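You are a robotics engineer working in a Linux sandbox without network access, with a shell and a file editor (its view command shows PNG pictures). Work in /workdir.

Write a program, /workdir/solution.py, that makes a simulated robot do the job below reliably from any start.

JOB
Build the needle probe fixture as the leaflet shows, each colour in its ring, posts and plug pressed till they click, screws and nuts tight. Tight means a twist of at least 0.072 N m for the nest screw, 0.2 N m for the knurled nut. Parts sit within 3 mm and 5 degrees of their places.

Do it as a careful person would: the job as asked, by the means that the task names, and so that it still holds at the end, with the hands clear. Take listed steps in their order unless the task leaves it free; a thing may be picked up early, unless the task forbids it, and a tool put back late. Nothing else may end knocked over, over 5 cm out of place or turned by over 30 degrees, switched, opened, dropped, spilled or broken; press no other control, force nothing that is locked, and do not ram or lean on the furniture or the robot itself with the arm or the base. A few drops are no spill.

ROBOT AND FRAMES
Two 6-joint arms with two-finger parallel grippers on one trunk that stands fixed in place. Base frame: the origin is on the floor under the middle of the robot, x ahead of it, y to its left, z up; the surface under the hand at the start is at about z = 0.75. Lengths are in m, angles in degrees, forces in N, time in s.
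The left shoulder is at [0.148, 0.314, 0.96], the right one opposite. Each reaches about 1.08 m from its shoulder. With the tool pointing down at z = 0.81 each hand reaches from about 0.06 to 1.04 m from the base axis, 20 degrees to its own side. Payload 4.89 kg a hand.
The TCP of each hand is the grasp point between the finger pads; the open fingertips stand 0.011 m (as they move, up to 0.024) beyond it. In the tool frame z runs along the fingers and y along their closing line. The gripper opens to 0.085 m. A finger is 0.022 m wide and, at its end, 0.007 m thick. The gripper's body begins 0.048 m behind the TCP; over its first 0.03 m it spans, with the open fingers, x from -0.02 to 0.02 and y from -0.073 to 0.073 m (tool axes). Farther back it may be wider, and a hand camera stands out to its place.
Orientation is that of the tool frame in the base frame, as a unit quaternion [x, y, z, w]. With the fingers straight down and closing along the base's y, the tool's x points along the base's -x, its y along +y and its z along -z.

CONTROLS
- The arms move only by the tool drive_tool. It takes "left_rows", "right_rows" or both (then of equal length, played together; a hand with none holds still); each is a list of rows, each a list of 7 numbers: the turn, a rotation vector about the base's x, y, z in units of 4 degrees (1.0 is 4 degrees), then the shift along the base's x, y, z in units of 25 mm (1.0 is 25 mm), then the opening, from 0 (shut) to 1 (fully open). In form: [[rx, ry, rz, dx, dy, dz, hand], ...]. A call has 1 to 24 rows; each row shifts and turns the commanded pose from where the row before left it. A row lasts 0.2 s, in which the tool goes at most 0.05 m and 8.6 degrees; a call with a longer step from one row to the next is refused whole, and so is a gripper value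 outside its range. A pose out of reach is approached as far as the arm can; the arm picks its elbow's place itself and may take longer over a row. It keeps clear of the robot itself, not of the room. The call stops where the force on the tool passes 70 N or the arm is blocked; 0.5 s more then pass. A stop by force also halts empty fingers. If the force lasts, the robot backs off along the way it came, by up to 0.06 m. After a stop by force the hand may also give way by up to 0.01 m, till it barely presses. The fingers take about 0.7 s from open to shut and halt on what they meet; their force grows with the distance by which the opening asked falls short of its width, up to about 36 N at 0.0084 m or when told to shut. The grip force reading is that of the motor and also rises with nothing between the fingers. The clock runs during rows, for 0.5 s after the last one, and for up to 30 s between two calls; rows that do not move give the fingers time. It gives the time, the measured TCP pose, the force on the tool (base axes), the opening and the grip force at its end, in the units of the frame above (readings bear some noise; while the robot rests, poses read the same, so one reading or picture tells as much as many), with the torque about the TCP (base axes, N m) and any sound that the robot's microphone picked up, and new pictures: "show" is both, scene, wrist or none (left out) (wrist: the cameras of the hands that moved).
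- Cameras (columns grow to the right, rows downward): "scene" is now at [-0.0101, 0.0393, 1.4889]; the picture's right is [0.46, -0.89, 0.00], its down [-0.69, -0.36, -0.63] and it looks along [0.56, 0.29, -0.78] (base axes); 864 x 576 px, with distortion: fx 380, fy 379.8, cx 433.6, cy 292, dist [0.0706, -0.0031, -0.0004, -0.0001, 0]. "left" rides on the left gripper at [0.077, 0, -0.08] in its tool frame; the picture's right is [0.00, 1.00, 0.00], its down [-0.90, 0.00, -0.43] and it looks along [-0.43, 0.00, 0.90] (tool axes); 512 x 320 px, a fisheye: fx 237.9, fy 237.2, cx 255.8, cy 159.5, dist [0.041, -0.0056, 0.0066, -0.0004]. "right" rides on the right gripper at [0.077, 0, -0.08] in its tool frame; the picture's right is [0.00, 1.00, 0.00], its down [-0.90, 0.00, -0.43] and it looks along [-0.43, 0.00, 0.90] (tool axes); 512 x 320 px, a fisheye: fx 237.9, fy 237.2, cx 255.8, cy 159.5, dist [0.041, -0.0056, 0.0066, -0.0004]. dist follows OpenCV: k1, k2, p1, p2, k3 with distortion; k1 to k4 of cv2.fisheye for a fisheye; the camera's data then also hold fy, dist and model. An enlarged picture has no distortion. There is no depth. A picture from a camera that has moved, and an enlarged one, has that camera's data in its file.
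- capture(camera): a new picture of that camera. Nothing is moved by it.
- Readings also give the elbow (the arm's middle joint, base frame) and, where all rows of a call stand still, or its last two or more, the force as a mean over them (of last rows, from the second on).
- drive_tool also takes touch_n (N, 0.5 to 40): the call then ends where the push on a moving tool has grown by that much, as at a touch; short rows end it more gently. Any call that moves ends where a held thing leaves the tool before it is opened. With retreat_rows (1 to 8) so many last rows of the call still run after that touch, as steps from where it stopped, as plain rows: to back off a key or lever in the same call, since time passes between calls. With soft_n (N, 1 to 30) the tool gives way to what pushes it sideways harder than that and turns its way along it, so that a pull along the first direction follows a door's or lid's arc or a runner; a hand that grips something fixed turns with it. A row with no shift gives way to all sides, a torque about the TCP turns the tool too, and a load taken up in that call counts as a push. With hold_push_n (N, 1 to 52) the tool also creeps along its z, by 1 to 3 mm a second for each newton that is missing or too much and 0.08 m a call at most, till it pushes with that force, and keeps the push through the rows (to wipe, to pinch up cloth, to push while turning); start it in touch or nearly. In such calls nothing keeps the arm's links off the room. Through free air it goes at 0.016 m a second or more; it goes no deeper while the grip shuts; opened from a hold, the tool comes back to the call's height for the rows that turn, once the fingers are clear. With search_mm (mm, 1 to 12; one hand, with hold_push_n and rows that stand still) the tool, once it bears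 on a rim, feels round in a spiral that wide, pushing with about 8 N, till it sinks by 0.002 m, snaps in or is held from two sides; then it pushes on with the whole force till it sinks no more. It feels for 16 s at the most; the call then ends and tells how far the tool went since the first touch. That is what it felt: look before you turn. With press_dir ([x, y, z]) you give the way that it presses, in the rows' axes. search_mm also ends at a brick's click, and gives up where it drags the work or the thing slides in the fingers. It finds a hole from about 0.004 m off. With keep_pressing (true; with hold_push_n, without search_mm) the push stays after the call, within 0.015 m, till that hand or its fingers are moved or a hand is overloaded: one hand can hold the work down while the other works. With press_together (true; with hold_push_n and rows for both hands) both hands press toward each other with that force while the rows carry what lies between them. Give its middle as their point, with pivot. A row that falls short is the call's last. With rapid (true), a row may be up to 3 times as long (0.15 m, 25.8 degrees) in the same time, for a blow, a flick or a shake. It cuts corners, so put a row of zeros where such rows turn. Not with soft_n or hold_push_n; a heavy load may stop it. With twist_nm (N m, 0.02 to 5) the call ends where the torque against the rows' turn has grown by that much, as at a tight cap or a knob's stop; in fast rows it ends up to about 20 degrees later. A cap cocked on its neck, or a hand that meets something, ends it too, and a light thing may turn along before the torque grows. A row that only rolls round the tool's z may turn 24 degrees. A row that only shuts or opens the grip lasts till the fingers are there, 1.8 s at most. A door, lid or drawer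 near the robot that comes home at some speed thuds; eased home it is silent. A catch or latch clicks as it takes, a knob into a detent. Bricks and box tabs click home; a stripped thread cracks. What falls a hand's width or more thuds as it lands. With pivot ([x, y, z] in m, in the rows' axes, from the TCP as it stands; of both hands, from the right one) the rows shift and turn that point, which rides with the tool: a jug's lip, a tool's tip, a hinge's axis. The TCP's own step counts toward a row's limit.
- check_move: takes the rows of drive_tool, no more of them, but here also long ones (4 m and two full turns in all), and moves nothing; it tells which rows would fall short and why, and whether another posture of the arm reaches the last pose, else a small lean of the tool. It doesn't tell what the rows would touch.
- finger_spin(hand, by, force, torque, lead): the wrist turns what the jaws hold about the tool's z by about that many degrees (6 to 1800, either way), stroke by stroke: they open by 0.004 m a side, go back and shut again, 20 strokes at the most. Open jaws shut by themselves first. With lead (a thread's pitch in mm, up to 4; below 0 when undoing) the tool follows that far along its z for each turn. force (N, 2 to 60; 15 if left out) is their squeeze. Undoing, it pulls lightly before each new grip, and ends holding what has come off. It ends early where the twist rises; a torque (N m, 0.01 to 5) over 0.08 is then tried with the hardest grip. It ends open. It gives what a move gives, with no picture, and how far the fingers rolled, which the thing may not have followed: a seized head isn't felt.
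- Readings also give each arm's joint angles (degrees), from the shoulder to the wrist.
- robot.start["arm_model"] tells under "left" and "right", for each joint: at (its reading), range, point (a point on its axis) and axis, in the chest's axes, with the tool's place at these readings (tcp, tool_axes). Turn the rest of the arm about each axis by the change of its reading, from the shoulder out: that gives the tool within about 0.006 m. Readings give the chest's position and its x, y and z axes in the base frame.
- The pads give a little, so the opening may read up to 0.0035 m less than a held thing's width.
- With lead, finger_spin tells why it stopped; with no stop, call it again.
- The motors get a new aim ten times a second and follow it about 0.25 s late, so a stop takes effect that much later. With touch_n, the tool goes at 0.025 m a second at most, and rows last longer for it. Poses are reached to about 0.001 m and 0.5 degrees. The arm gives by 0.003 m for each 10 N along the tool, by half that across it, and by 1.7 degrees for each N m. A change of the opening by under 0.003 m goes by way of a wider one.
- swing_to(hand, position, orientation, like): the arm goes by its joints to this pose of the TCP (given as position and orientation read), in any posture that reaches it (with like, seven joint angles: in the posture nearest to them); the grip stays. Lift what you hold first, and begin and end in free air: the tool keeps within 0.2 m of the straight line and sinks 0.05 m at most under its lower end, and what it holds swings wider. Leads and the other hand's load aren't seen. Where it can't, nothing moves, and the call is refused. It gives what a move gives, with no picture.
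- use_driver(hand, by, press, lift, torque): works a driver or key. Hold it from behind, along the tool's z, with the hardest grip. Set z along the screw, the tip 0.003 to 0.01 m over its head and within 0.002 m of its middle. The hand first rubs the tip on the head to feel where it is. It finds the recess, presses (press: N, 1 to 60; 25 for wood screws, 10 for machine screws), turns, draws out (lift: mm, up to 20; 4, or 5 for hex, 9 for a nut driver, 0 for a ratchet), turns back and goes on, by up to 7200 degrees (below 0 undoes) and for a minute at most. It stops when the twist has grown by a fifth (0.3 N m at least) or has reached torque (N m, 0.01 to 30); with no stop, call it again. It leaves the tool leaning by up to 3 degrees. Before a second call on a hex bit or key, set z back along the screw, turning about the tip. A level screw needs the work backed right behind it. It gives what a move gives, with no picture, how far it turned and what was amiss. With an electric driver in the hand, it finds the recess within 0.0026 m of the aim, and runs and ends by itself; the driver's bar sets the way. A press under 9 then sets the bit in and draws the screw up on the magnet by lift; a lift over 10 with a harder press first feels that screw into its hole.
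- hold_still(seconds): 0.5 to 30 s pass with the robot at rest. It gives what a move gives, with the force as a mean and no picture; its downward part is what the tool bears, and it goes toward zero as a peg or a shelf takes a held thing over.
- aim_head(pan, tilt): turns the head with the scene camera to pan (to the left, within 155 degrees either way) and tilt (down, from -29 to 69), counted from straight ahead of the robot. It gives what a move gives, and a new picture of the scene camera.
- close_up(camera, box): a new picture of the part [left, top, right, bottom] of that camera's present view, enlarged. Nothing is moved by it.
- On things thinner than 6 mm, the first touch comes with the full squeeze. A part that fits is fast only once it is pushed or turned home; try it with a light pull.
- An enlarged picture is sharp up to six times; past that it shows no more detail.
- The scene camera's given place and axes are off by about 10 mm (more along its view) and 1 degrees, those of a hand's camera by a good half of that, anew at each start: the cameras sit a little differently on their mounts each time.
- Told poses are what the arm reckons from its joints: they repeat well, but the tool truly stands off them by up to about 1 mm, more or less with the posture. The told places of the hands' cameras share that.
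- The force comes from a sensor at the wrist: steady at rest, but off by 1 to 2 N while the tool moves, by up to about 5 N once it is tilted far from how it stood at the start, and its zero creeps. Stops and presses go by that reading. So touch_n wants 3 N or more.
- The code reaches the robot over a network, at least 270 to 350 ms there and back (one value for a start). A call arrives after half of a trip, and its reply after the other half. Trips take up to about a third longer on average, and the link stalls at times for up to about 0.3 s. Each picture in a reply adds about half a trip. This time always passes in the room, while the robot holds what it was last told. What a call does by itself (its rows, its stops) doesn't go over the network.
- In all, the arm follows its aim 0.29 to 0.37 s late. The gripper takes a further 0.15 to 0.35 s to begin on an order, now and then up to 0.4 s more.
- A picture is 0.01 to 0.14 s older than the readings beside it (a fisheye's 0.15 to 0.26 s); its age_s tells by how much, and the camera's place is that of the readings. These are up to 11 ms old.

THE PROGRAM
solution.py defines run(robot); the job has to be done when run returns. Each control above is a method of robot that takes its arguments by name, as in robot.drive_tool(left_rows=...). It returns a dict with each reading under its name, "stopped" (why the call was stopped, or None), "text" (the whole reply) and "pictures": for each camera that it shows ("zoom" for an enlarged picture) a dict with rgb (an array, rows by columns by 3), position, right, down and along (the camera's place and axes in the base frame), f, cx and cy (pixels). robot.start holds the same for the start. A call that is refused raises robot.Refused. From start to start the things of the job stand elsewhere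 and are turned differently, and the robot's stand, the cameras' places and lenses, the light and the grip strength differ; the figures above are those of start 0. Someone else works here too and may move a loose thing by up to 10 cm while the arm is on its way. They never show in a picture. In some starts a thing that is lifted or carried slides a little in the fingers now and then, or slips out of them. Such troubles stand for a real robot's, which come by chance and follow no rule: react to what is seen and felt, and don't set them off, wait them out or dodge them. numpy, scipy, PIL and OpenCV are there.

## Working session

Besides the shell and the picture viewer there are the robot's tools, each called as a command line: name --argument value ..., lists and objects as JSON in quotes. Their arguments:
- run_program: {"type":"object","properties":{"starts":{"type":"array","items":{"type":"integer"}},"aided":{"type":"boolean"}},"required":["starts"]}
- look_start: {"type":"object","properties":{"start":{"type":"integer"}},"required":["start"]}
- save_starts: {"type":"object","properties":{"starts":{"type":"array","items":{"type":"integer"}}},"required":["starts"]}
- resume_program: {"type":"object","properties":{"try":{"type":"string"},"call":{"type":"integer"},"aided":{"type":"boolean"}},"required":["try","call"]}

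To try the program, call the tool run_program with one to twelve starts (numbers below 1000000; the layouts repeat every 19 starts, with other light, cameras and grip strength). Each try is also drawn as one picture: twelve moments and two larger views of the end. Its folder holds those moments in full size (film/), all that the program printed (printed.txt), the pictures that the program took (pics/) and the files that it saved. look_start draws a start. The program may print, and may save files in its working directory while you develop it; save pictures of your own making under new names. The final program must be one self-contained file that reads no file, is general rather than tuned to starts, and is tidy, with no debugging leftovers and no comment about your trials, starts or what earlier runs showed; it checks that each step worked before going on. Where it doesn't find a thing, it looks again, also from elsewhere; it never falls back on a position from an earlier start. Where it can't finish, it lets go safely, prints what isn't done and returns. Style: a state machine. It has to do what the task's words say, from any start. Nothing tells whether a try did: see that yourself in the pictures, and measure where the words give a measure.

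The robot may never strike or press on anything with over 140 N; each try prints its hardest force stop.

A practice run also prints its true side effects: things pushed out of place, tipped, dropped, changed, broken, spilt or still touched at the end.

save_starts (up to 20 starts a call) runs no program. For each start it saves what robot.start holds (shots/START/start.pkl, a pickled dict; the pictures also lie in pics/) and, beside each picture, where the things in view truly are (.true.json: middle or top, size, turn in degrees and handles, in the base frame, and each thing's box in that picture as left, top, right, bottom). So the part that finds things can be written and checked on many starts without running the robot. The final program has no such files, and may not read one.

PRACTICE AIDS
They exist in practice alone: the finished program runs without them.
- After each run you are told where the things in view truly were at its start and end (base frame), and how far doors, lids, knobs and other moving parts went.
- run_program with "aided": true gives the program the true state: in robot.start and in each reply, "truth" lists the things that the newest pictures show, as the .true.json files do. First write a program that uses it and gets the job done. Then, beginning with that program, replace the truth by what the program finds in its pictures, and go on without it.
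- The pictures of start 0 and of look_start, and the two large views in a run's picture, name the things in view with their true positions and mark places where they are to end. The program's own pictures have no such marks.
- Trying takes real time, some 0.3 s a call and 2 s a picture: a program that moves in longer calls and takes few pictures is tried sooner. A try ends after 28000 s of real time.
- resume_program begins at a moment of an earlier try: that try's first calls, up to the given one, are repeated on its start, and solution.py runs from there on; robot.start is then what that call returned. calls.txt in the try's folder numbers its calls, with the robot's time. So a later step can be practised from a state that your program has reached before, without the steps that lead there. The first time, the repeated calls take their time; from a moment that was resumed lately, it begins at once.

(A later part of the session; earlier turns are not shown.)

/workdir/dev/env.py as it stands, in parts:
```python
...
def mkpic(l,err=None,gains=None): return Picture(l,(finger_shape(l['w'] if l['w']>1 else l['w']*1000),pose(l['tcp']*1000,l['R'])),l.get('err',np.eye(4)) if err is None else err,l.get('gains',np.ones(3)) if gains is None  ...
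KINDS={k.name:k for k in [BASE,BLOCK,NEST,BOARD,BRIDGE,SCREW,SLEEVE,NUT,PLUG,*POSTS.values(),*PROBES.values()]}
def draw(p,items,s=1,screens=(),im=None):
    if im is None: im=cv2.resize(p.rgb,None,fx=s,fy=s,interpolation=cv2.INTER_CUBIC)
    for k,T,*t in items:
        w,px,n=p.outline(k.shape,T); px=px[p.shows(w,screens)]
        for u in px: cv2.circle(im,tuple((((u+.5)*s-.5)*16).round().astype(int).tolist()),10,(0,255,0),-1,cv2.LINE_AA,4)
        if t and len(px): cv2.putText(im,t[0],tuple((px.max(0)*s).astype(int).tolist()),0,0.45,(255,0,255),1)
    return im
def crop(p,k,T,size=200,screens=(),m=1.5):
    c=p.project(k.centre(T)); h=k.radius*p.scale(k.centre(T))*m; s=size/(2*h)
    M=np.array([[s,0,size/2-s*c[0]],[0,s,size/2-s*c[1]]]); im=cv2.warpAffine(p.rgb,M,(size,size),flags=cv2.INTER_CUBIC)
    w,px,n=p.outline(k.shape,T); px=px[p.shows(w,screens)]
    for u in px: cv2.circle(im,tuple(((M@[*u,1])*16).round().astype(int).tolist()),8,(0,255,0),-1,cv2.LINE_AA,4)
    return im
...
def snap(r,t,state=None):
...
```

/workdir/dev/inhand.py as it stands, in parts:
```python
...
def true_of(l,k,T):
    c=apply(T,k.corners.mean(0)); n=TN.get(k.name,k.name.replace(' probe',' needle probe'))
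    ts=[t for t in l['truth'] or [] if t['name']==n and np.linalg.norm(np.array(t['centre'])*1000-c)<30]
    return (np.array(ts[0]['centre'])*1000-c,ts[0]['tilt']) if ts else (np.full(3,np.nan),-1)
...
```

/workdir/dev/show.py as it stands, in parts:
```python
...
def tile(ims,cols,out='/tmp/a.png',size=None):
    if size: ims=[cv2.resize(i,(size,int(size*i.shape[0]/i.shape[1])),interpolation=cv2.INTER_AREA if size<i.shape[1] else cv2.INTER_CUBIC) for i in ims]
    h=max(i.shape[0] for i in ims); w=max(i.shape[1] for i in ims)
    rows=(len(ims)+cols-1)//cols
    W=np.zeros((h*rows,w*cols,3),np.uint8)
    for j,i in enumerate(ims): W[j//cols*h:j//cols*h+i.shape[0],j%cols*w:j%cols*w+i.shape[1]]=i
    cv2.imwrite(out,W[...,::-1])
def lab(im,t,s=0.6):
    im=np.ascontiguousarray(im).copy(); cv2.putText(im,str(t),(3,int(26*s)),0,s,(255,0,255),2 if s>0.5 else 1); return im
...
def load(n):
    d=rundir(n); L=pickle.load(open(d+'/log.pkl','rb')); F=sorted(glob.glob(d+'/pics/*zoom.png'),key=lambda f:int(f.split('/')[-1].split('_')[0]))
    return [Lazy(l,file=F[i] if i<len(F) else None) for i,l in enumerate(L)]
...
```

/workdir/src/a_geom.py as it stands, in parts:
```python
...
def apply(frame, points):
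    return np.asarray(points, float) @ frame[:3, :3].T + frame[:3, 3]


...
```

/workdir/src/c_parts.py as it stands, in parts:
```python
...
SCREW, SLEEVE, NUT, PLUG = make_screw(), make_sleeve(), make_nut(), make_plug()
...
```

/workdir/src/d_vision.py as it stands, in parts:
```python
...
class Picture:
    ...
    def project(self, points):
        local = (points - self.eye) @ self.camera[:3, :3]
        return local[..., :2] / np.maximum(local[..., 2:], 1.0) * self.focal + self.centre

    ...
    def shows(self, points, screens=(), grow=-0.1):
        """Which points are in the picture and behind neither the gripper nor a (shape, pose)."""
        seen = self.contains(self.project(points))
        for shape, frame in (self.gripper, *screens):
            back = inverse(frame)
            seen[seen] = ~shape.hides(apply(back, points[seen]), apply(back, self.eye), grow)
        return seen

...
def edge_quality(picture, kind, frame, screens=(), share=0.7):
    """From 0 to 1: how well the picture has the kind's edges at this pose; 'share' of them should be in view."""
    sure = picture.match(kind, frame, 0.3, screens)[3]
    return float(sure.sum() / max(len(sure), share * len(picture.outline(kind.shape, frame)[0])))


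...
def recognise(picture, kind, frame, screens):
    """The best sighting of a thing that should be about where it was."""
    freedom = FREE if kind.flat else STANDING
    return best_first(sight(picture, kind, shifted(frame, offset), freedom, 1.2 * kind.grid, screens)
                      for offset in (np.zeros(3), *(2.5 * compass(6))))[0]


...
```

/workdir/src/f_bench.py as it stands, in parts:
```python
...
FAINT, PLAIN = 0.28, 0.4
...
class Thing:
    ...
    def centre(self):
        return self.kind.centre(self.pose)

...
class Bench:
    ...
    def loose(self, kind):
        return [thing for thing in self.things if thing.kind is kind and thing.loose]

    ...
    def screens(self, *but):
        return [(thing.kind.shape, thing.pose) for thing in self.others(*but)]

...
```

View /tmp/a.png

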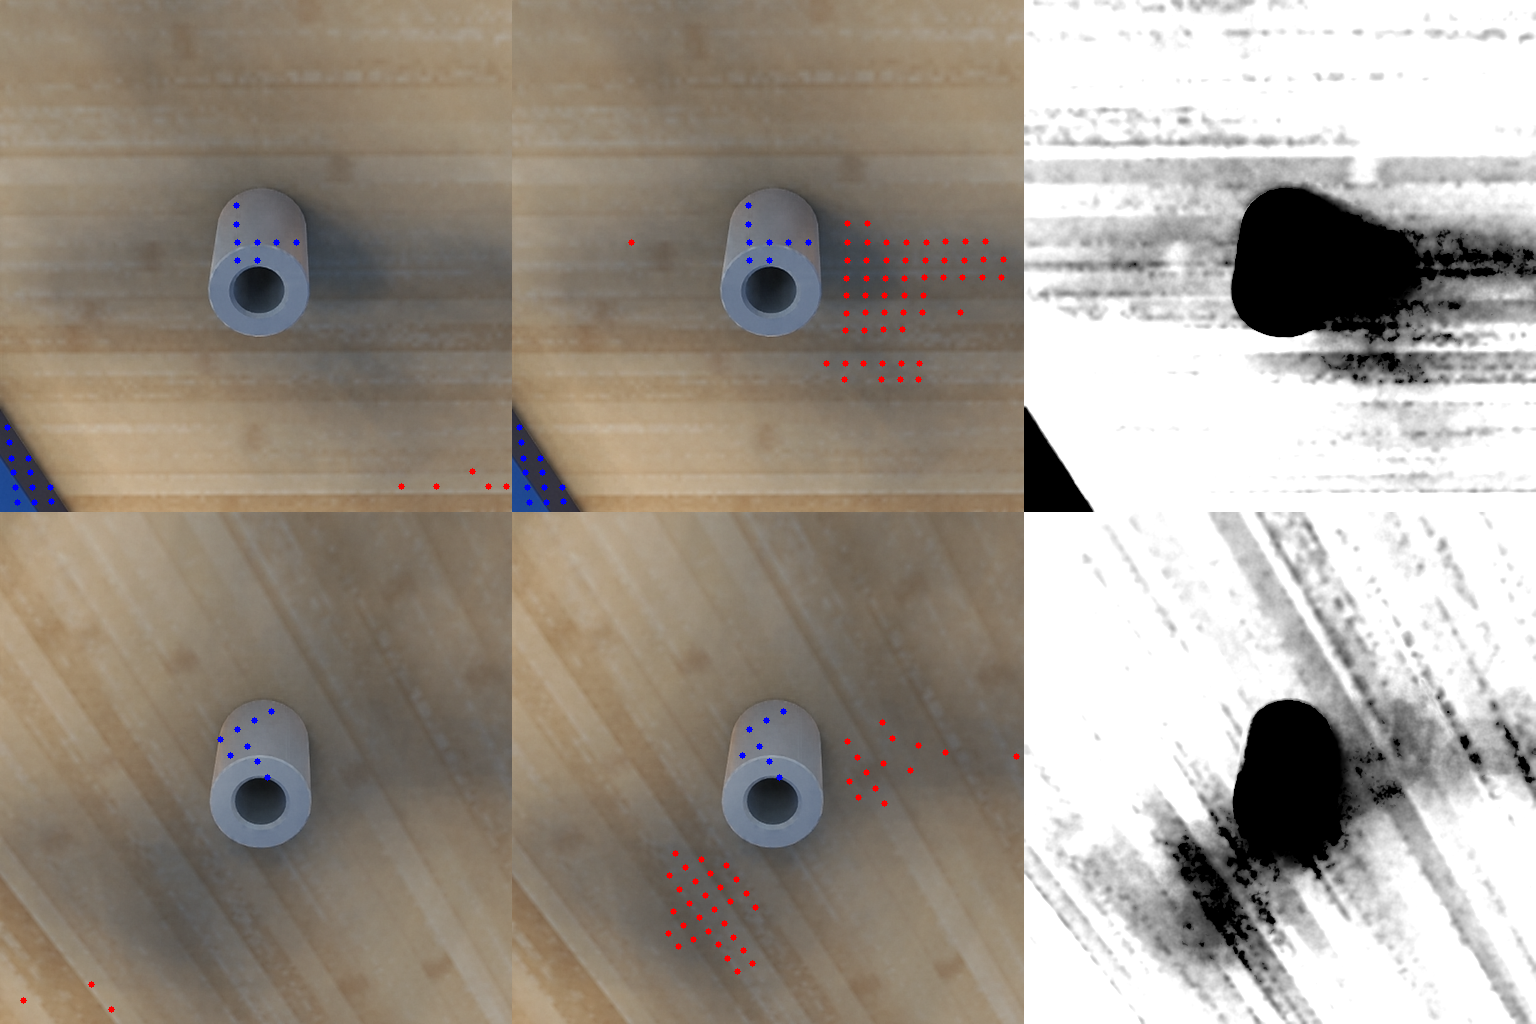

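```bash
cd /workdir; awk '/APPROACH 7 nut/{f=1} /APPROACH 9 /{exit} f{print}' runs/020_start42/trace.txt | cut -c1-230 | grep -v "^[0-9]*      \. .*w8[45]" | head -150
```

```text
476 APPROACH 7 nut
476   plan 0.04 aside False tool [586.2 249.8 777.6] 0.00 [ 0. -0.  0.] goal -0.12 [ 0. -0.  0.]
480    pic 53 APPROACH nut
480   seen 0.42 [-0.5  0.8  0.   0.   0.  -0. ]
480 GRASP 7 nut
484      . [586.1 250.9 866.5] y0 l0 w38.4 g0.0 F[-0.2, 0.0, -0.3] M[0.02, -0.02, 0.0] 
489      . [585.9 250.4 777.8] y0 l0 w38.4 g0.1 F[-0.5, -0.1, -0.1] M[0.04, -0.07, 0.01] 
492      . [585.9 250.4 777.7] y0 l0 w25.3 g30.5 F[-0.4, 0.1, -0.2] M[-0.01, -0.06, 0.0] 
493      . [585.9 250.4 777.7] y0 l0 w25.3 g31.3 F[-0.6, 0.0, -0.3] M[0.0, -0.07, 0.01] 
496      . [585.4 250.2 869.8] y0 l0 w24.8 g1.1 F[-0.4, 0.3, -0.6] M[-0.02, -0.06, -0.02] 
496 PLACE 7 nut
497      . [585.4 250.2 869.8] y0 l0 w0.0 g25.9 F[-0.7, -0.1, -0.7] M[0.03, -0.1, 0.0] stopped in row 2 : the held thing left the tool; cmd is now the measured one
497 PLACE nut Dropped() [585.4 250.2 869.8]
497 RECOVER 7 nut
499      . [585.3 250.1 869.8] y0 l0 w6.0 g0.0 F[-0.6, 0.0, -0.7] M[0.02, -0.08, -0.01] 
499 CHOOSE 7 nut
499 APPROACH 7 nut
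499   plan 0.04 aside False tool [564.6 -61.4 777.6] 0.00 [ 0. -0.  0.] goal -0.12 [ 0. -0.  0.]
503    pic 54 APPROACH nut
503   seen 0.52 [-0.6  0.2  0.   0.   0.  -0. ]
503 GRASP 7 nut
507      . [563.6 -61.3 866.5] y-0 l0 w37.5 g0.0 F[-0.5, -0.1, -0.4] M[0.04, -0.06, 0.0] 
512      . [564.3 -61.5 778. ] y-0 l0 w37.5 g0.0 F[-0.4, 0.0, -0.1] M[0.02, -0.05, -0.01] 
514      . [564.3 -61.4 778. ] y0 l0 w23.9 g25.3 F[-0.3, 0.0, -0.1] M[0.01, -0.04, 0.01] 
516      . [564.3 -61.4 778. ] y0 l0 w23.9 g31.3 F[-0.5, 0.2, 0.0] M[-0.01, -0.08, 0.0] 
519      . [563.9 -61.5 869.5] y-0 l0 w23.9 g31.7 F[-0.4, 0.1, -1.0] M[-0.01, -0.05, -0.01] 
519 PLACE 7 nut
523      . [781.2 435.2 869.3] y-0 l0 w23.9 g31.7 F[-0.5, -0.1, -0.9] M[0.03, -0.07, -0.01] 
523    pic 55 PLACE nut
523     held 0.47 [ 0.5 -0.3  0.   0.1] 0.47 [-0.  -0.2  0.6 -0.1] 0.47 [ 0.  -0.3  0.5 -0.3]
523   in hand nut 0.47 [ 0.5 -0.3  0.   0.   0.1 -0. ]
523    pic 56 PLACE nut
523   base 0.75 [-0.2 -0.7  0.   0.   0.  -0.1]
526      . [782.1 435.2 870. ] y-0 l0 w23.9 g31.7 F[-0.4, 0.0, -0.8] M[0.0, -0.06, 0.0] 
530      . [781.7 435.5 840.2] y-0 l0 w23.9 g31.6 F[-0.8, 0.2, -0.1] M[0.06, -0.05, 0.01] stopped in row 12 : TOUCH; cmd now lies on the row's line, as far along as the tool got
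530   seat nut 0.62
532      . [781.9 434.7 840. ] y-0 l0 w29.2 g0.1 F[-0.3, -0.4, -0.3] M[0.08, -0.03, 0.01] 
533      . [781.9 434.7 866.5] y-0 l0 w29.2 g0.0 F[-0.7, -0.1, -0.6] M[0.03, -0.09, -0.01] 
533 CHECK 7 nut
535    pic 57 CHECK nut
535   check nut 0.52 [-0.1  0.7  7.4 -0.2 -0.1 -0. ]
535 TURN_NUT 7 nut
535 CHOOSE 7 nut
535 SEARCH 8 nut
538    pic 58 SEARCH nut
543    pic 59 SEARCH nut
550    pic 60 SEARCH nut
550   cand nut []
558    pic 61 SEARCH nut
561    pic 62 SEARCH nut
564    pic 63 SEARCH nut
568    pic 64 SEARCH nut
571    pic 65 SEARCH nut
575    pic 66 SEARCH nut
578    pic 67 SEARCH nut
581    pic 68 SEARCH nut
581   cand nut [(0.47, 544, 289, 760, 0), (0.43, 546, 290, 754, 178), (0.4, 542, 289, 762, 64), (0.37, 544, 289, 761, 75), (0.35, 546, 289, 754, 176), (0.29, 542, 289, 762, 94), (0.25, 543, 289, 762, 90), (0.12, 542, 294, 762, 78)
598    pic 69 SEARCH nut
602    pic 70 SEARCH nut
610    pic 71 SEARCH nut
610   cand nut [(0.58, 545, 290, 756, 2), (0.58, 545, 290, 756, 2), (0.58, 545, 290, 756, 2), (0.55, 545, 290, 755, 179), (0.55, 545, 290, 755, 179), (0.55, 545, 290, 755, 179), (0.3, 545, 286, 762, 66), (0.29, 545, 290, 757, 83)]
610 found nut [545.  290.3 759.9] 1.90
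610 CHOOSE 8 nut
610 APPROACH 8 nut
610   plan 0.17 aside False tool [545.6 290.3 777.8] -0.00 [ 0.2  1.9 -0. ] goal -0.19 [ 0. -0.  0.]
625    pic 72 APPROACH nut
625   seen 0.40 [-1.2 -0.3  0.  -0.   0.   0.4]
625 GRASP 8 nut
629      . [545.1 290.2 867. ] y-0 l2 w37.5 g0.0 F[-0.3, 0.1, -0.7] M[-0.01, -0.04, 0.02] 
634      . [545.1 290.  777.7] y-0 l2 w37.5 g0.0 F[-0.5, -0.1, -0.2] M[0.04, -0.06, 0.03] 
635      . [545.1 290.  777.8] y-0 l2 w23.9 g28.1 F[-0.7, 0.0, 0.2] M[0.03, -0.08, 0.02] 
636      . [545.1 290.  777.8] y-0 l2 w23.9 g28.1 F[-0.3, 0.2, -0.1] M[-0.02, -0.03, 0.03] 
639      . [544.9 290.1 869.4] y-0 l2 w23.9 g27.5 F[-0.3, -0.1, -1.0] M[0.02, -0.04, 0.01] 
639 PLACE 8 nut
642      . [781.  264.7 869.2] y0 l0 w23.9 g27.7 F[-0.6, 0.5, -1.0] M[-0.06, -0.07, 0.01] 
642    pic 73 PLACE nut
642     held 0.28 [ 2.1 -0.5  0.   0.1] 0.40 [ 0. -0.  3. -0.] 0.41 [-0.1 -0.   3.1 -0.3]
642   in hand nut 0.40 [ 0. -0.  3. -0. -0. -0.]
642    pic 74 PLACE nut
642   base 0.72 [ 0.   0.5  0.   0.   0.  -0. ]
645      . [780.7 264.5 872.4] y0 l0 w23.9 g28.3 F[-0.1, -0.1, -1.0] M[0.04, 0.0, 0.0] 
646      . [780.2 265.8 872.4] y-0 l0 w23.9 g27.5 F[-0.3, 0.0, -0.7] M[0.02, -0.04, 0.0] 
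649      . [780.  265.5 847.3] y-0 l0 w23.9 g27.8 F[-1.4, 0.2, -0.6] M[-0.04, -0.01, 0.01] stopped in row 11 : TOUCH; cmd now lies on the row's line, as far along as the tool got
649   seat nut 4.74
652      . [780.5 266.1 833.2] y-0 l0 w23.9 g28.2 F[-4.4, 0.9, 1.0] M[0.01, 0.13, 0.01] 
654      . [780.7 266.4 872.9] y-1 l0 w23.9 g27.6 F[0.3, 0.1, -1.5] M[-0.01, 0.04, -0.01] 
654    pic 75 PLACE nut
654     held 0.29 [ 1.8 -0.5  0.   0. ] 0.41 [ 0.  -0.1  2.8 -0. ] 0.41 [-0.3 -0.1  3.1 -1. ]
654   in hand nut 0.41 [ 0.  -0.1  2.8 -0.  -0.   0. ]
654    pic 76 PLACE nut
654   base 0.77 [-0.3  0.4  0.   0.   0.   0.1]
657      . [780.8 265.4 872.4] y-0 l1 w23.9 g27.2 F[0.0, 0.2, -0.9] M[-0.02, 0.01, 0.01] 
662      . [780.2 265.3 833.2] y-0 l1 w23.9 g27.7 F[-0.5, 0.1, 1.8] M[0.04, 0.01, 0.02] 
664      . [780.5 265.5 871.9] y-0 l0 w23.9 g27.3 F[-0.1, -0.3, -1.2] M[0.05, -0.03, 0.01] 
664    pic 77 PLACE nut
664     held 0.31 [ 1.6 -0.3  0.   0.1] 0.41 [-0.   0.   2.4 -0.1] 0.42 [-0.2  0.1  2.6 -0.4]
664   in hand nut 0.41 [-0.   0.   2.4 -0.  -0.1  0. ]
664    pic 78 PLACE nut
664   base 0.73 [ 0.  -0.2  0.   0.   0.  -0. ]
666      . [780.5 265.6 871.7] y-0 l0 w23.9 g28.0 F[0.2, -0.1, -1.1] M[0.03, 0.03, 0.0] 
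671      . [780.  265.6 833.2] y-0 l0 w23.9 g28.1 F[-0.1, -0.2, 0.9] M[0.05, 0.03, 0.03] 
673      . [780.3 265.1 872. ] y-0 l0 w23.9 g28.3 F[-0.6, 0.0, -1.1] M[0.02, -0.07, -0.01] 
673 PUT_BACK 8 nut
673 put back nut
676      . [544.7 290.4 872.2] y0 l2 w23.9 g27.7 F[0.4, -0.1, -1.1] M[0.03, 0.06, 0.02] 
683      . [544.6 290.3 781.7] y0 l2 w23.9 g27.3 F[0.0, -0.3, -0.5] M[0.06, 0.0, 0.04] 
684      . [544.4 290.5 777.8] y0 l2 w23.9 g28.1 F[-0.2, 0.2, 0.0] M[-0.01, -0.04, 0.04] stopped in row 2 : TOUCH; cmd now lies on the row's line, as far along as the tool got
686      . [544.4 290.5 777.8] y0 l2 w38.4 g0.0 F[0.1, 0.3, 0.0] M[-0.03, 0.03, 0.03] 
688      . [544.6 290.8 867.1] y0 l2 w38.4 g0.0 F[-0.2, 0.1, -1.1] M[-0.01, -0.03, 0.0] 
688    pic 79 PUT_BACK nut
688   base 0.86 [ 2.5 -0.1  0.   0.   0.  -0.1]
688 CHOOSE 8 nut
688 APPROACH 8 nut
688   plan 0.67 aside False tool [544.4 290.  777.8] -44.65 [ 0.1  1.9 -0. ] goal -0.18 [ 0. -0.  0.]
692    pic 80 APPROACH nut
692   seen 0.39 [-0.3  1.8  0.   0.   0.  -0.2]
692 GRASP 8 nut
697      . [543.8 291.4 866.8] y-45 l2 w38.0 g0.0 F[-0.4, 0.1, -0.3] M[0.01, -0.06, 0.01] 
702      . [544.1 292.1 778.3] y-45 l2 w38.0 g0.1 F[-0.4, -0.1, -0.5] M[0.03, -0.06, 0.02] 
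704      . [544.1 292.1 778.2] y-45 l2 w23.9 g28.5 F[-0.4, 0.0, -0.3] M[-0.01, -0.04, 0.02] 
705      . [544.1 292.1 778.2] y-45 l2 w23.9 g27.8 F[-0.1, 0.1, -0.3] M[-0.01, 0.0, 0.03] 
707      . [543.5 291.9 870.3] y-45 l2 w23.9 g27.7 F[0.1, -0.1, -1.3] M[0.04, 0.02, -0.01] 
707 PLACE 8 nut
710      . [783.3 265.  869.8] y0 l0 w23.9 g28.3 F[-0.8, 0.1, -0.8] M[0.0, -0.1, 0.02] 
710    pic 81 PLACE nut
710     held 0.27 [ 0.9 -0.2  0.   0.2] 0.36 [0.  0.1 1.7 0.2] 0.41 [-0.6  0.2  2.6  1.2]
710   in hand nut 0.36 [ 0.   0.1  1.7 -0.   0.2  0. ]
710    pic 82 PLACE nut
710   base 0.76 [-2.5  0.2  0.   0.   0.   0.1]
713      . [780.6 266.1 870.6] y0 l0 w23.9 g28.0 F[-0.2, 0.1, -1.1] M[0.0, -0.02, 0.01] 
716      . [780.7 266.1 849.3] y0 l0 w23.9 g28.0 F[-0.3, 0.2, 0.5] M[-0.03, -0.02, 0.02] stopped in row 9 : TOUCH; cmd now lies on the row's line, as far along as the tool got
716   seat nut 8.02
718      . [780.7 266.1 849.3] y0 l0 w23.9 g27.6 F[0.0, 0.2, 0.2] M[-0.03, 0.0, 0.02] stopped in row 4 : TOUCH; cmd now lies on the row's line, as far along as the tool got
718   seat nut 8.02
719      . [780.7 266.3 871.4] y0 l0 w23.9 g28.1 F[-0.1, 0.6, -1.3] M[-0.07, -0.01, 0.0] 
719    pic 83 PLACE nut
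719     held 0.28 [ 1.4 -0.7  0.   0. ] 0.38 [ 0.  -0.2  2.1  0.3] 0.41 [-1.  -0.1  3.3  0.4]
719   in hand nut 0.38 [ 0.  -0.2  2.1  0.   0.3 -0. ]
719    pic 84 PLACE nut
719   base 0.73 [ 0.1 -0.2  0.   0.   0.  -0. ]
722      . [780.8 265.  871.2] y-0 l0 w23.9 g27.8 F[0.0, 0.6, -1.3] M[-0.08, 0.0, -0.01] 
726      . [779.9 265.  848.4] y-0 l0 w23.9 g27.9 F[-1.4, 0.2, 0.3] M[-0.01, 0.03, 0.01] stopped in row 10 : TOUCH; cmd now lies on the row's line, as far along as the tool got
726   seat nut 6.76
730      . [778.8 265.5 832.6] y-0 l1 w23.9 g27.6 F[-0.3, 0.1, 0.8] M[0.01, -0.01, 0.01] the left tool went since the first touch: [-0.001, 0.0004, -0.0157] stopped in row 3 : it sank and bears again, or is held from two sides; cm
730   felt -9.04
731      . [778.8 265.5 832.6] y-0 l1 w23.9 g27.8 F[-0.4, 0.2, 2.1] M[0.0, -0.05, 0.01] 
732      . [779.3 265.8 871. ] y-1 l1 w23.9 g27.9 F[-0.4, 0.2, -1.2] M[-0.03, -0.06, 0.0] 
732    pic 85 PLACE nut
732     held 0.30 [ 0.4 -0.4  0.  -0. ] 0.31 [ 0.1 -0.3  1.2  0.7] 0.43 [-1.  -0.   3.   2.3]
732   in hand nut 0.43 [-1.  -0.   3.  -0.   2.3 -0. ]
```

```bash
cd /workdir/dev; cat see.py; cat show.py | head -30; cat tune.py; cat inhand.py | head -30
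```

```text
"""see.py RUN SELECTOR cols size : draws fitted poses. SELECTOR = python expr over i,l,tag"""
from env import *
def sel(r,expr): return [(i,l) for i,l in enumerate(load(r)) if l['file'] and eval(expr,dict(i=i,l=l,tag=l['tag'],q=l.get('q',9)))]
def render(r,i,l,size):
    p=mkpic(l); s=size/512; im=cv2.resize(p.rgb,(size,size),interpolation=cv2.INTER_AREA if s<1 else cv2.INTER_CUBIC)
    if 'pose' in l: im=draw(p,[(KINDS[l['kind']],l['pose'])],s,im=im)
    return lab(im,f"{r} {i} {l['tag'][:3]} {l.get('q',0):.2f}",.5)
if __name__=='__main__':
    tile([render(r,i,l,int(sys.argv[4])) for r in sys.argv[1].split(',') for i,l in sel(r,sys.argv[2])],int(sys.argv[3]))
import pickle,sys,glob,numpy as np,cv2
def tile(ims,cols,out='/tmp/a.png',size=None):
    if size: ims=[cv2.resize(i,(size,int(size*i.shape[0]/i.shape[1])),interpolation=cv2.INTER_AREA if size<i.shape[1] else cv2.INTER_CUBIC) for i in ims]
    h=max(i.shape[0] for i in ims); w=max(i.shape[1] for i in ims)
    rows=(len(ims)+cols-1)//cols
    W=np.zeros((h*rows,w*cols,3),np.uint8)
    for j,i in enumerate(ims): W[j//cols*h:j//cols*h+i.shape[0],j%cols*w:j%cols*w+i.shape[1]]=i
    cv2.imwrite(out,W[...,::-1])
def lab(im,t,s=0.6):
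    im=np.ascontiguousarray(im).copy(); cv2.putText(im,str(t),(3,int(26*s)),0,s,(255,0,255),2 if s>0.5 else 1); return im
def rundir(n):
    n=str(n); a,_,b=n.partition('_')
    return sorted(glob.glob(f'/workdir/runs/{int(a):03d}_'+('start'+b.replace('start','') if b else '*')))[0]
class Lazy(dict):
    def __getitem__(s,k):
        if k=='rgb' and dict.get(s,'rgb') is None: return cv2.imread(s['file'])[...,::-1].copy()
        return dict.__getitem__(s,k)
def load(n):
    d=rundir(n); L=pickle.load(open(d+'/log.pkl','rb')); F=sorted(glob.glob(d+'/pics/*zoom.png'),key=lambda f:int(f.split('/')[-1].split('_')[0]))
    return [Lazy(l,file=F[i] if i<len(F) else None) for i,l in enumerate(L)]
def data(n): return pickle.load(open(rundir(n)+'/data.pkl','rb'))
if __name__=='__main__':
    L=load(sys.argv[1]); idx=eval(sys.argv[2]) if sys.argv[2]!='all' else range(len(L))
    tile([lab(L[i]['rgb'],f"{i} {L[i]['tag']}") for i in idx],int(sys.argv[3]),size=int(sys.argv[4]))
from env import *
import copy
DEV.quiet=True
def screens_of(l,kind,frame):
    return [(KINDS[n].shape,T) for n,T,_ in l['things'] if not (n==kind.name and (np.linalg.norm(T[:3,3]-frame[:3,3])<12))]
def dataset(runs,test,most=14):
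    out={'APP':[],'PLA':[],'CHE':[]}
    for r in runs:
        L=load(r)
        for i,l in enumerate(L):
            t=l['tag'][:3]
            if t in out and l['file'] and test(l.get('kind','')) and tilt_of(l['guess'])<1.5 and l['q']>.3:
                if t=='PLA' and L[i-1]['tag'][:3]!='APP': continue
                out[t].append((r,i,l))
    D=[]
    for t,v in out.items():
        for r,i,l in [v[j] for j in sorted(set(np.linspace(0,len(v)-1,most).astype(int)))] if v else []:
            k=KINDS[l['kind']]
            D.append(dict(id=f'{r}:{i}',t=t,p=mkpic(l),k=k,g=l['guess'],fr={'APP':STANDING,'PLA':STEADY,'CHE':(.4,.4,3 if k in (NUT,SCREW) else .3,.5,.5,.5)}[t],ax=l['R'] if t=='PLA' else np.eye(3),sc=[] if t=='PLA' else screens_of(l,k,l['guess'])))
            if t=='CHE' and k in (NUT,SCREW): D[-1]['g']=shifted(l['guess'],UP*(l['pose'][2,3]-l['guess'][2,3]))
    return D
def withshape(k,s):
    k=copy.copy(k); s.spots,s.colours=k.shape.spots,k.shape.colours; k.shape=s; return k
def tune(D,expr,P,fixed=(),rounds=3):
    mk=lambda P: eval(expr,globals(),P)
    for it in range(rounds):
        for d in D: d['T']=fit([d['p']],withshape(d['k'],mk(P)),d['g'],d['fr'],1.2,d['sc'],d['ax'])
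        def score(P,doubt=.25):
            s=mk(P); return np.mean([np.sum(x:=d['p'].match(withshape(d['k'],s),d['T'],doubt)[3])/max(len(x),1) for d in D])
        best=score(P)
        if it==0: print('start',round(best,3))
        for n in P:
            if n in fixed: continue
            for st in ((.4,.15),(.15,.06),(.06,))[it]:
                for sg in (1,-1):
                    while (s:=score({**P,n:P[n]+sg*st}))>best+2e-4: best=s; P[n]+=sg*st
        print(round(best,3),{n:round(v,2) for n,v in P.items()})
if __name__=='__main__':
    R=['18_3','18_7','18_11','18_18']; w=sys.argv[1]
    if w=='probe': tune(dataset(R,lambda n:'probe' in n),'Shape(1.2).cylinder(0,0,r,z0,z1,"top side foot").cylinder(0,0,r2,z1,z2,"top").cylinder(0,0,r3,z2,z3,"top").circle(0,0,r4,z3).cylinder(0,0,rb,zb,z0,"side foot").cylinder(0,0,rn,1,zb,"side")',dict(r=6,z0=32,z1=52,r2=5,z2=53,r3=2.5,z3=54,r4=1.6,rb=3,zb=12,rn=.8))
    if w=='sleeve': tune(dataset(R,lambda n:'sleeve' in n),'Shape(1.5).cylinder(0,0,r,z0,z1,"top side foot").circle(0,0,r2,z1)',dict(r=9,z0=0,z1=30,r2=4.5))
    if w=='nut': tune(dataset(R,lambda n:'nut' in n),'Shape(1.5).cylinder(0,0,r,z0,z1,"top side foot").circle(0,0,r2,z1).cylinder(0,0,r3,0,z0,"side foot")',dict(r=12.3,z0=4,z1=14,r2=4.4,r3=8))
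    if w=='post': tune(dataset(R,lambda n:'post' in n),'Shape(1.2).cylinder(0,0,r,z0,z1,"top side foot").circle(0,0,r2,z1).cylinder(0,0,r3,0,z0,"side")',dict(r=7.15,z0=8,z1=30,r2=2,r3=2.9))
    if w=='screw': tune(dataset(R+['12_0','12_1'],lambda n:'screw' in n),'Shape(0.8).cylinder(0,0,r,z0,z1,"top side foot").cylinder(0,0,r2,z1,z2,"top").circle(0,0,r4,z2).cylinder(0,0,r3,z3,z0,"side foot")',dict(r=4.46,z0=12,z1=15.1,r2=3.55,z2=16,r3=2.48,z3=.4,r4=2.8))
    if w=='plug': tune(dataset(R,lambda n:'plug' in n),'Shape(1.5).box(0,0,a,b,z0,z1,"side foot").box(0,0,a2,b2,z1,z2,"top").box(0,0,a3,b3,0,z0,"side foot")',dict(a=31.7,b=13.9,z0=6,z1=22.8,a2=31,b2=13.2,z2=23.5,a3=24,b3=8))
from env import *
DEV.quiet=True
TN={'nest':'board nest','board':'target board','bridge':'probe bridge','sleeve':'spacer sleeve','nut':'knurled nut','screw':'nest screw','red post':'red binding post','black post':'black binding post'}
def true_of(l,k,T):
    c=apply(T,k.corners.mean(0)); n=TN.get(k.name,k.name.replace(' probe',' needle probe'))
    ts=[t for t in l['truth'] or [] if t['name']==n and np.linalg.norm(np.array(t['centre'])*1000-c)<30]
    return (np.array(ts[0]['centre'])*1000-c,ts[0]['tilt']) if ts else (np.full(3,np.nan),-1)
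if __name__=='__main__':
  np.set_printoptions(precision=1)
  for r in sys.argv[1].split(','):
    L=load(r)
    for i,l in enumerate(L):
        if l['tag'][:3]=='PLA' and L[i-1]['tag'][:3]=='APP' and l['file'] and (len(sys.argv)<3 or sys.argv[2] in l['kind']):
            k=KINDS[l['kind']]; p=mkpic(l); tool=pose(l['tcp']*1000,l['R']); g=l['guess']; R=l['R']
            d,tilt=true_of(l,k,g); m=k.corners.mean(0)
            a=sight(p,k,g,HELD,1.2,axes=R); b=sight(p,k,a.pose,SLID,1,axes=R)
            f=lambda s: f"{s.quality:.2f} {R.T@(apply(s.pose,m)-apply(g,m))} {(R.T@off(s.pose,g)[3:])[1]:.1f}"
            print(r,i,k.name,'true',R.T@d,tilt,'| held',f(a),'| slid',f(b))
```

```bash
cd /workdir/dev; python3 - <<'E'
from env import *
from inhand import true_of
L=load('20_42'); ims=[]
for i in (53,54,55,72,73,75,80,81,57):
    l=L[i]; p=mkpic(l)
    print(i,l['tag'],l['q'],true_of(l,NUT,l['pose']))
    ims.append(lab(crop(p,NUT,l['pose'],400,m=1.6),f"{i} {l['tag']} {l['q']:.2f}"))
tile(ims,3)
E
```

```text
53 APPROACH nut 0.42399484889308314 (array([-0.7 , -0.59, -0.05]), 0)
54 APPROACH nut 0.5190028031867061 (array([-0.95, -0.77, -0.05]), 0)
55 PLACE nut 0.47068732255240253 (array([-0.62, -0.89, -0.77]), 1)
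72 APPROACH nut 0.39867952006260254 (array([ 0.31, -1.07, -0.31]), 180)
73 PLACE nut 0.40477175249960956 (array([ 0.  , -1.56,  2.31]), 178)
75 PLACE nut 0.41241246332306924 (array([ 0.18, -1.28,  2.43]), 177)
80 APPROACH nut 0.3895706822760367 (array([ 0.57, -1.84, -0.31]), 180)
81 PLACE nut 0.35905342597615886 (array([ 1.73, -1.03,  1.43]), 178)
57 CHECK nut 0.5189472809286668 (array([-0.13, -1.61, -0.44]), 0)
```

View /tmp/a.png

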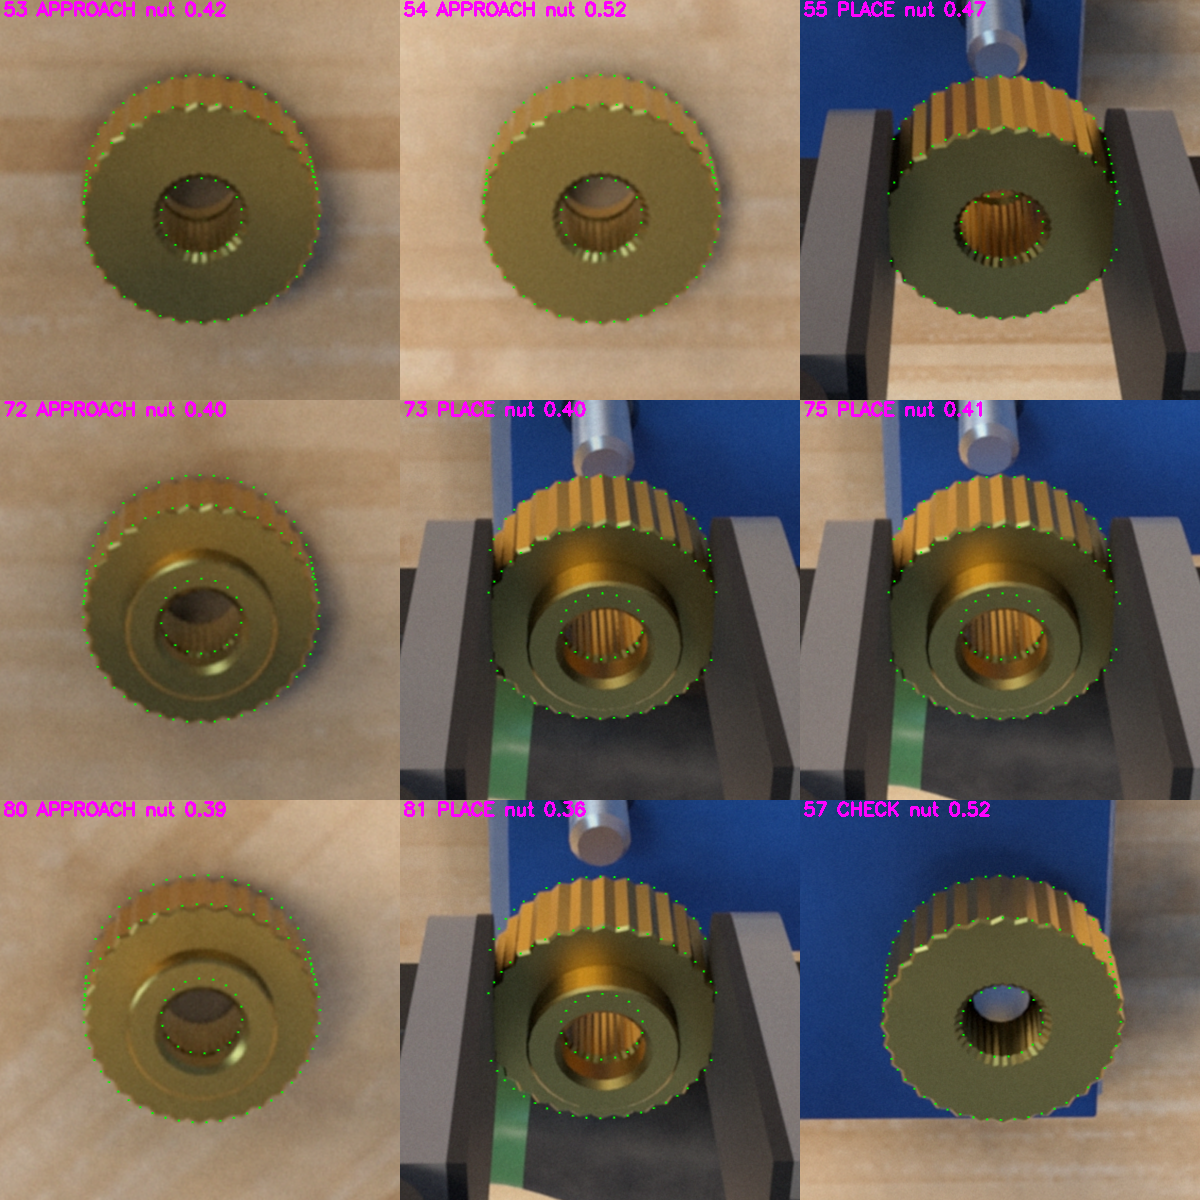

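```bash
cd /workdir; grep -n -B12 "found sleeve" runs/020_start19/trace.txt | grep -v " \. " | cut -c1-250 | head -24; for r in 42 57; do grep -B8 "gone" runs/020_start$r/trace.txt | grep -v " \. " | cut -c1-200; done
```

```text
252-389    pic 46 SEARCH sleeve
254-392    pic 47 SEARCH sleeve
256-395    pic 48 SEARCH sleeve
258-399    pic 49 SEARCH sleeve
259-399   cand sleeve [(0.51, 1072, 522, 760, 91), (0.37, 888, 101, 760, 102), (0.37, 887, 103, 760, 78), (0.29, 810, 916, 765, 105), (0.29, 808, 917, 761, 96), (0.32, 886, 127, 761, 99), (0.27, 827, 918, 760, 93), (0.31, 891, 100, 755, 96)]
260-399   cand sleeve []
262-435    pic 50 SEARCH sleeve
263-435   cand sleeve [(0.43, 888, 100, 758, 92), (0.39, 1074, 74, 758, 90)]
264:435 found sleeve [888.2 100.4 758.6] 91.51
265-435 CHOOSE 5 sleeve
266-435 APPROACH 5 sleeve
267-435 no plan sleeve [887.4  84.4 759. ] 91.51
268-435 CHOOSE 5 sleeve
269-435 SEARCH 5 sleeve
271-440    pic 51 SEARCH sleeve
272-440   cand sleeve [(0.43, 889, 100, 757, 91), (0.31, 1074, 76, 758, 90), (0.39, 1088, 102, 758, 90)]
273:440 found sleeve [888.5 100.4 758.5] 91.33
274-440 CHOOSE 5 sleeve
275-440 APPROACH 5 sleeve
276-440 no plan sleeve [887.9  84.5 758.9] 91.33
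277-440 CHOOSE 5 sleeve
278-440 SEARCH 5 sleeve
280-445    pic 52 SEARCH sleeve
281-445   cand sleeve [(0.4, 1074, 76, 758, 90), (0.39, 1087, 101, 758, 90), (0.44, 889, 101, 757, 91)]
811 SEARCH 8 nut
816    pic 98 SEARCH nut
820    pic 99 SEARCH nut
828    pic 100 SEARCH nut
828   gone red probe
339 SEARCH 5 sleeve
342    pic 39 SEARCH sleeve
347    pic 40 SEARCH sleeve
354    pic 41 SEARCH sleeve
354   gone white probe
```

```bash
cd /workdir/dev; python3 - <<'E'
from env import *
ims=[]
L=load('20_19'); p=mkpic(L[50]); b=snap('20_19',435,'APPROACH'); ims.append(draw(p,[(SLEEVE,b.thing.pose)]))
for r,t,ix,name in (('20_42',811,(98,99,100),'red probe'),('20_57',339,(39,40,41),'white probe')):
    L=load(r); b=snap(r,t,'SEARCH'); 
    for th in b.bench.loose(KINDS[name]):
        for i in ix:
            p=mkpic(L[i]); sc=b.bench.screens(th); sh=p.shows(apply(th.pose,th.kind.shape.spots),sc).mean(); s=recognise(p,th.kind,th.pose,sc)
            print(r,i,th.centre(),sh,s.quality,edge_quality(p,th.kind,s.pose,sc),p.project(th.centre()))
            if sh>.7 and s.quality<FAINT: ims.append(draw(p,[(th.kind,s.pose)],screens=sc))
tile(ims,3)
E
```

```text
20_42 98 [732.55 115.32 798.6 ] 0.0 0.0 0.0 [-62.1  227.47]
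20_42 99 [732.55 115.32 798.6 ] 0.0 0.0 0.0 [323.58 -83.8 ]
20_42 100 [732.55 115.32 798.6 ] 1.0 0.5278175130004535 0.5278175130004535 [149.42 484.59]
20_42 98 [690.85 107.88 798.6 ] 0.0 0.0 0.0 [-119.93  129.62]
20_42 99 [690.85 107.88 798.6 ] 0.0 0.0 0.0 [ 453.08 -146.42]
20_42 100 [690.85 107.88 798.6 ] 1.0 0.2648739895000966 0.2648739895000966 [ 90.1  484.95]
20_57 39 [540.52 183.35 798.1 ] 0.08333333333333333 0.0 0.2072134633706268 [ 26.54 -13.73]
20_57 40 [540.52 183.35 798.1 ] 0.0 0.0 0.0 [557.82  94.3 ]
20_57 41 [540.52 183.35 798.1 ] 0.75 0.1899600193866723 0.23469841101322028 [  8.24 395.22]
```

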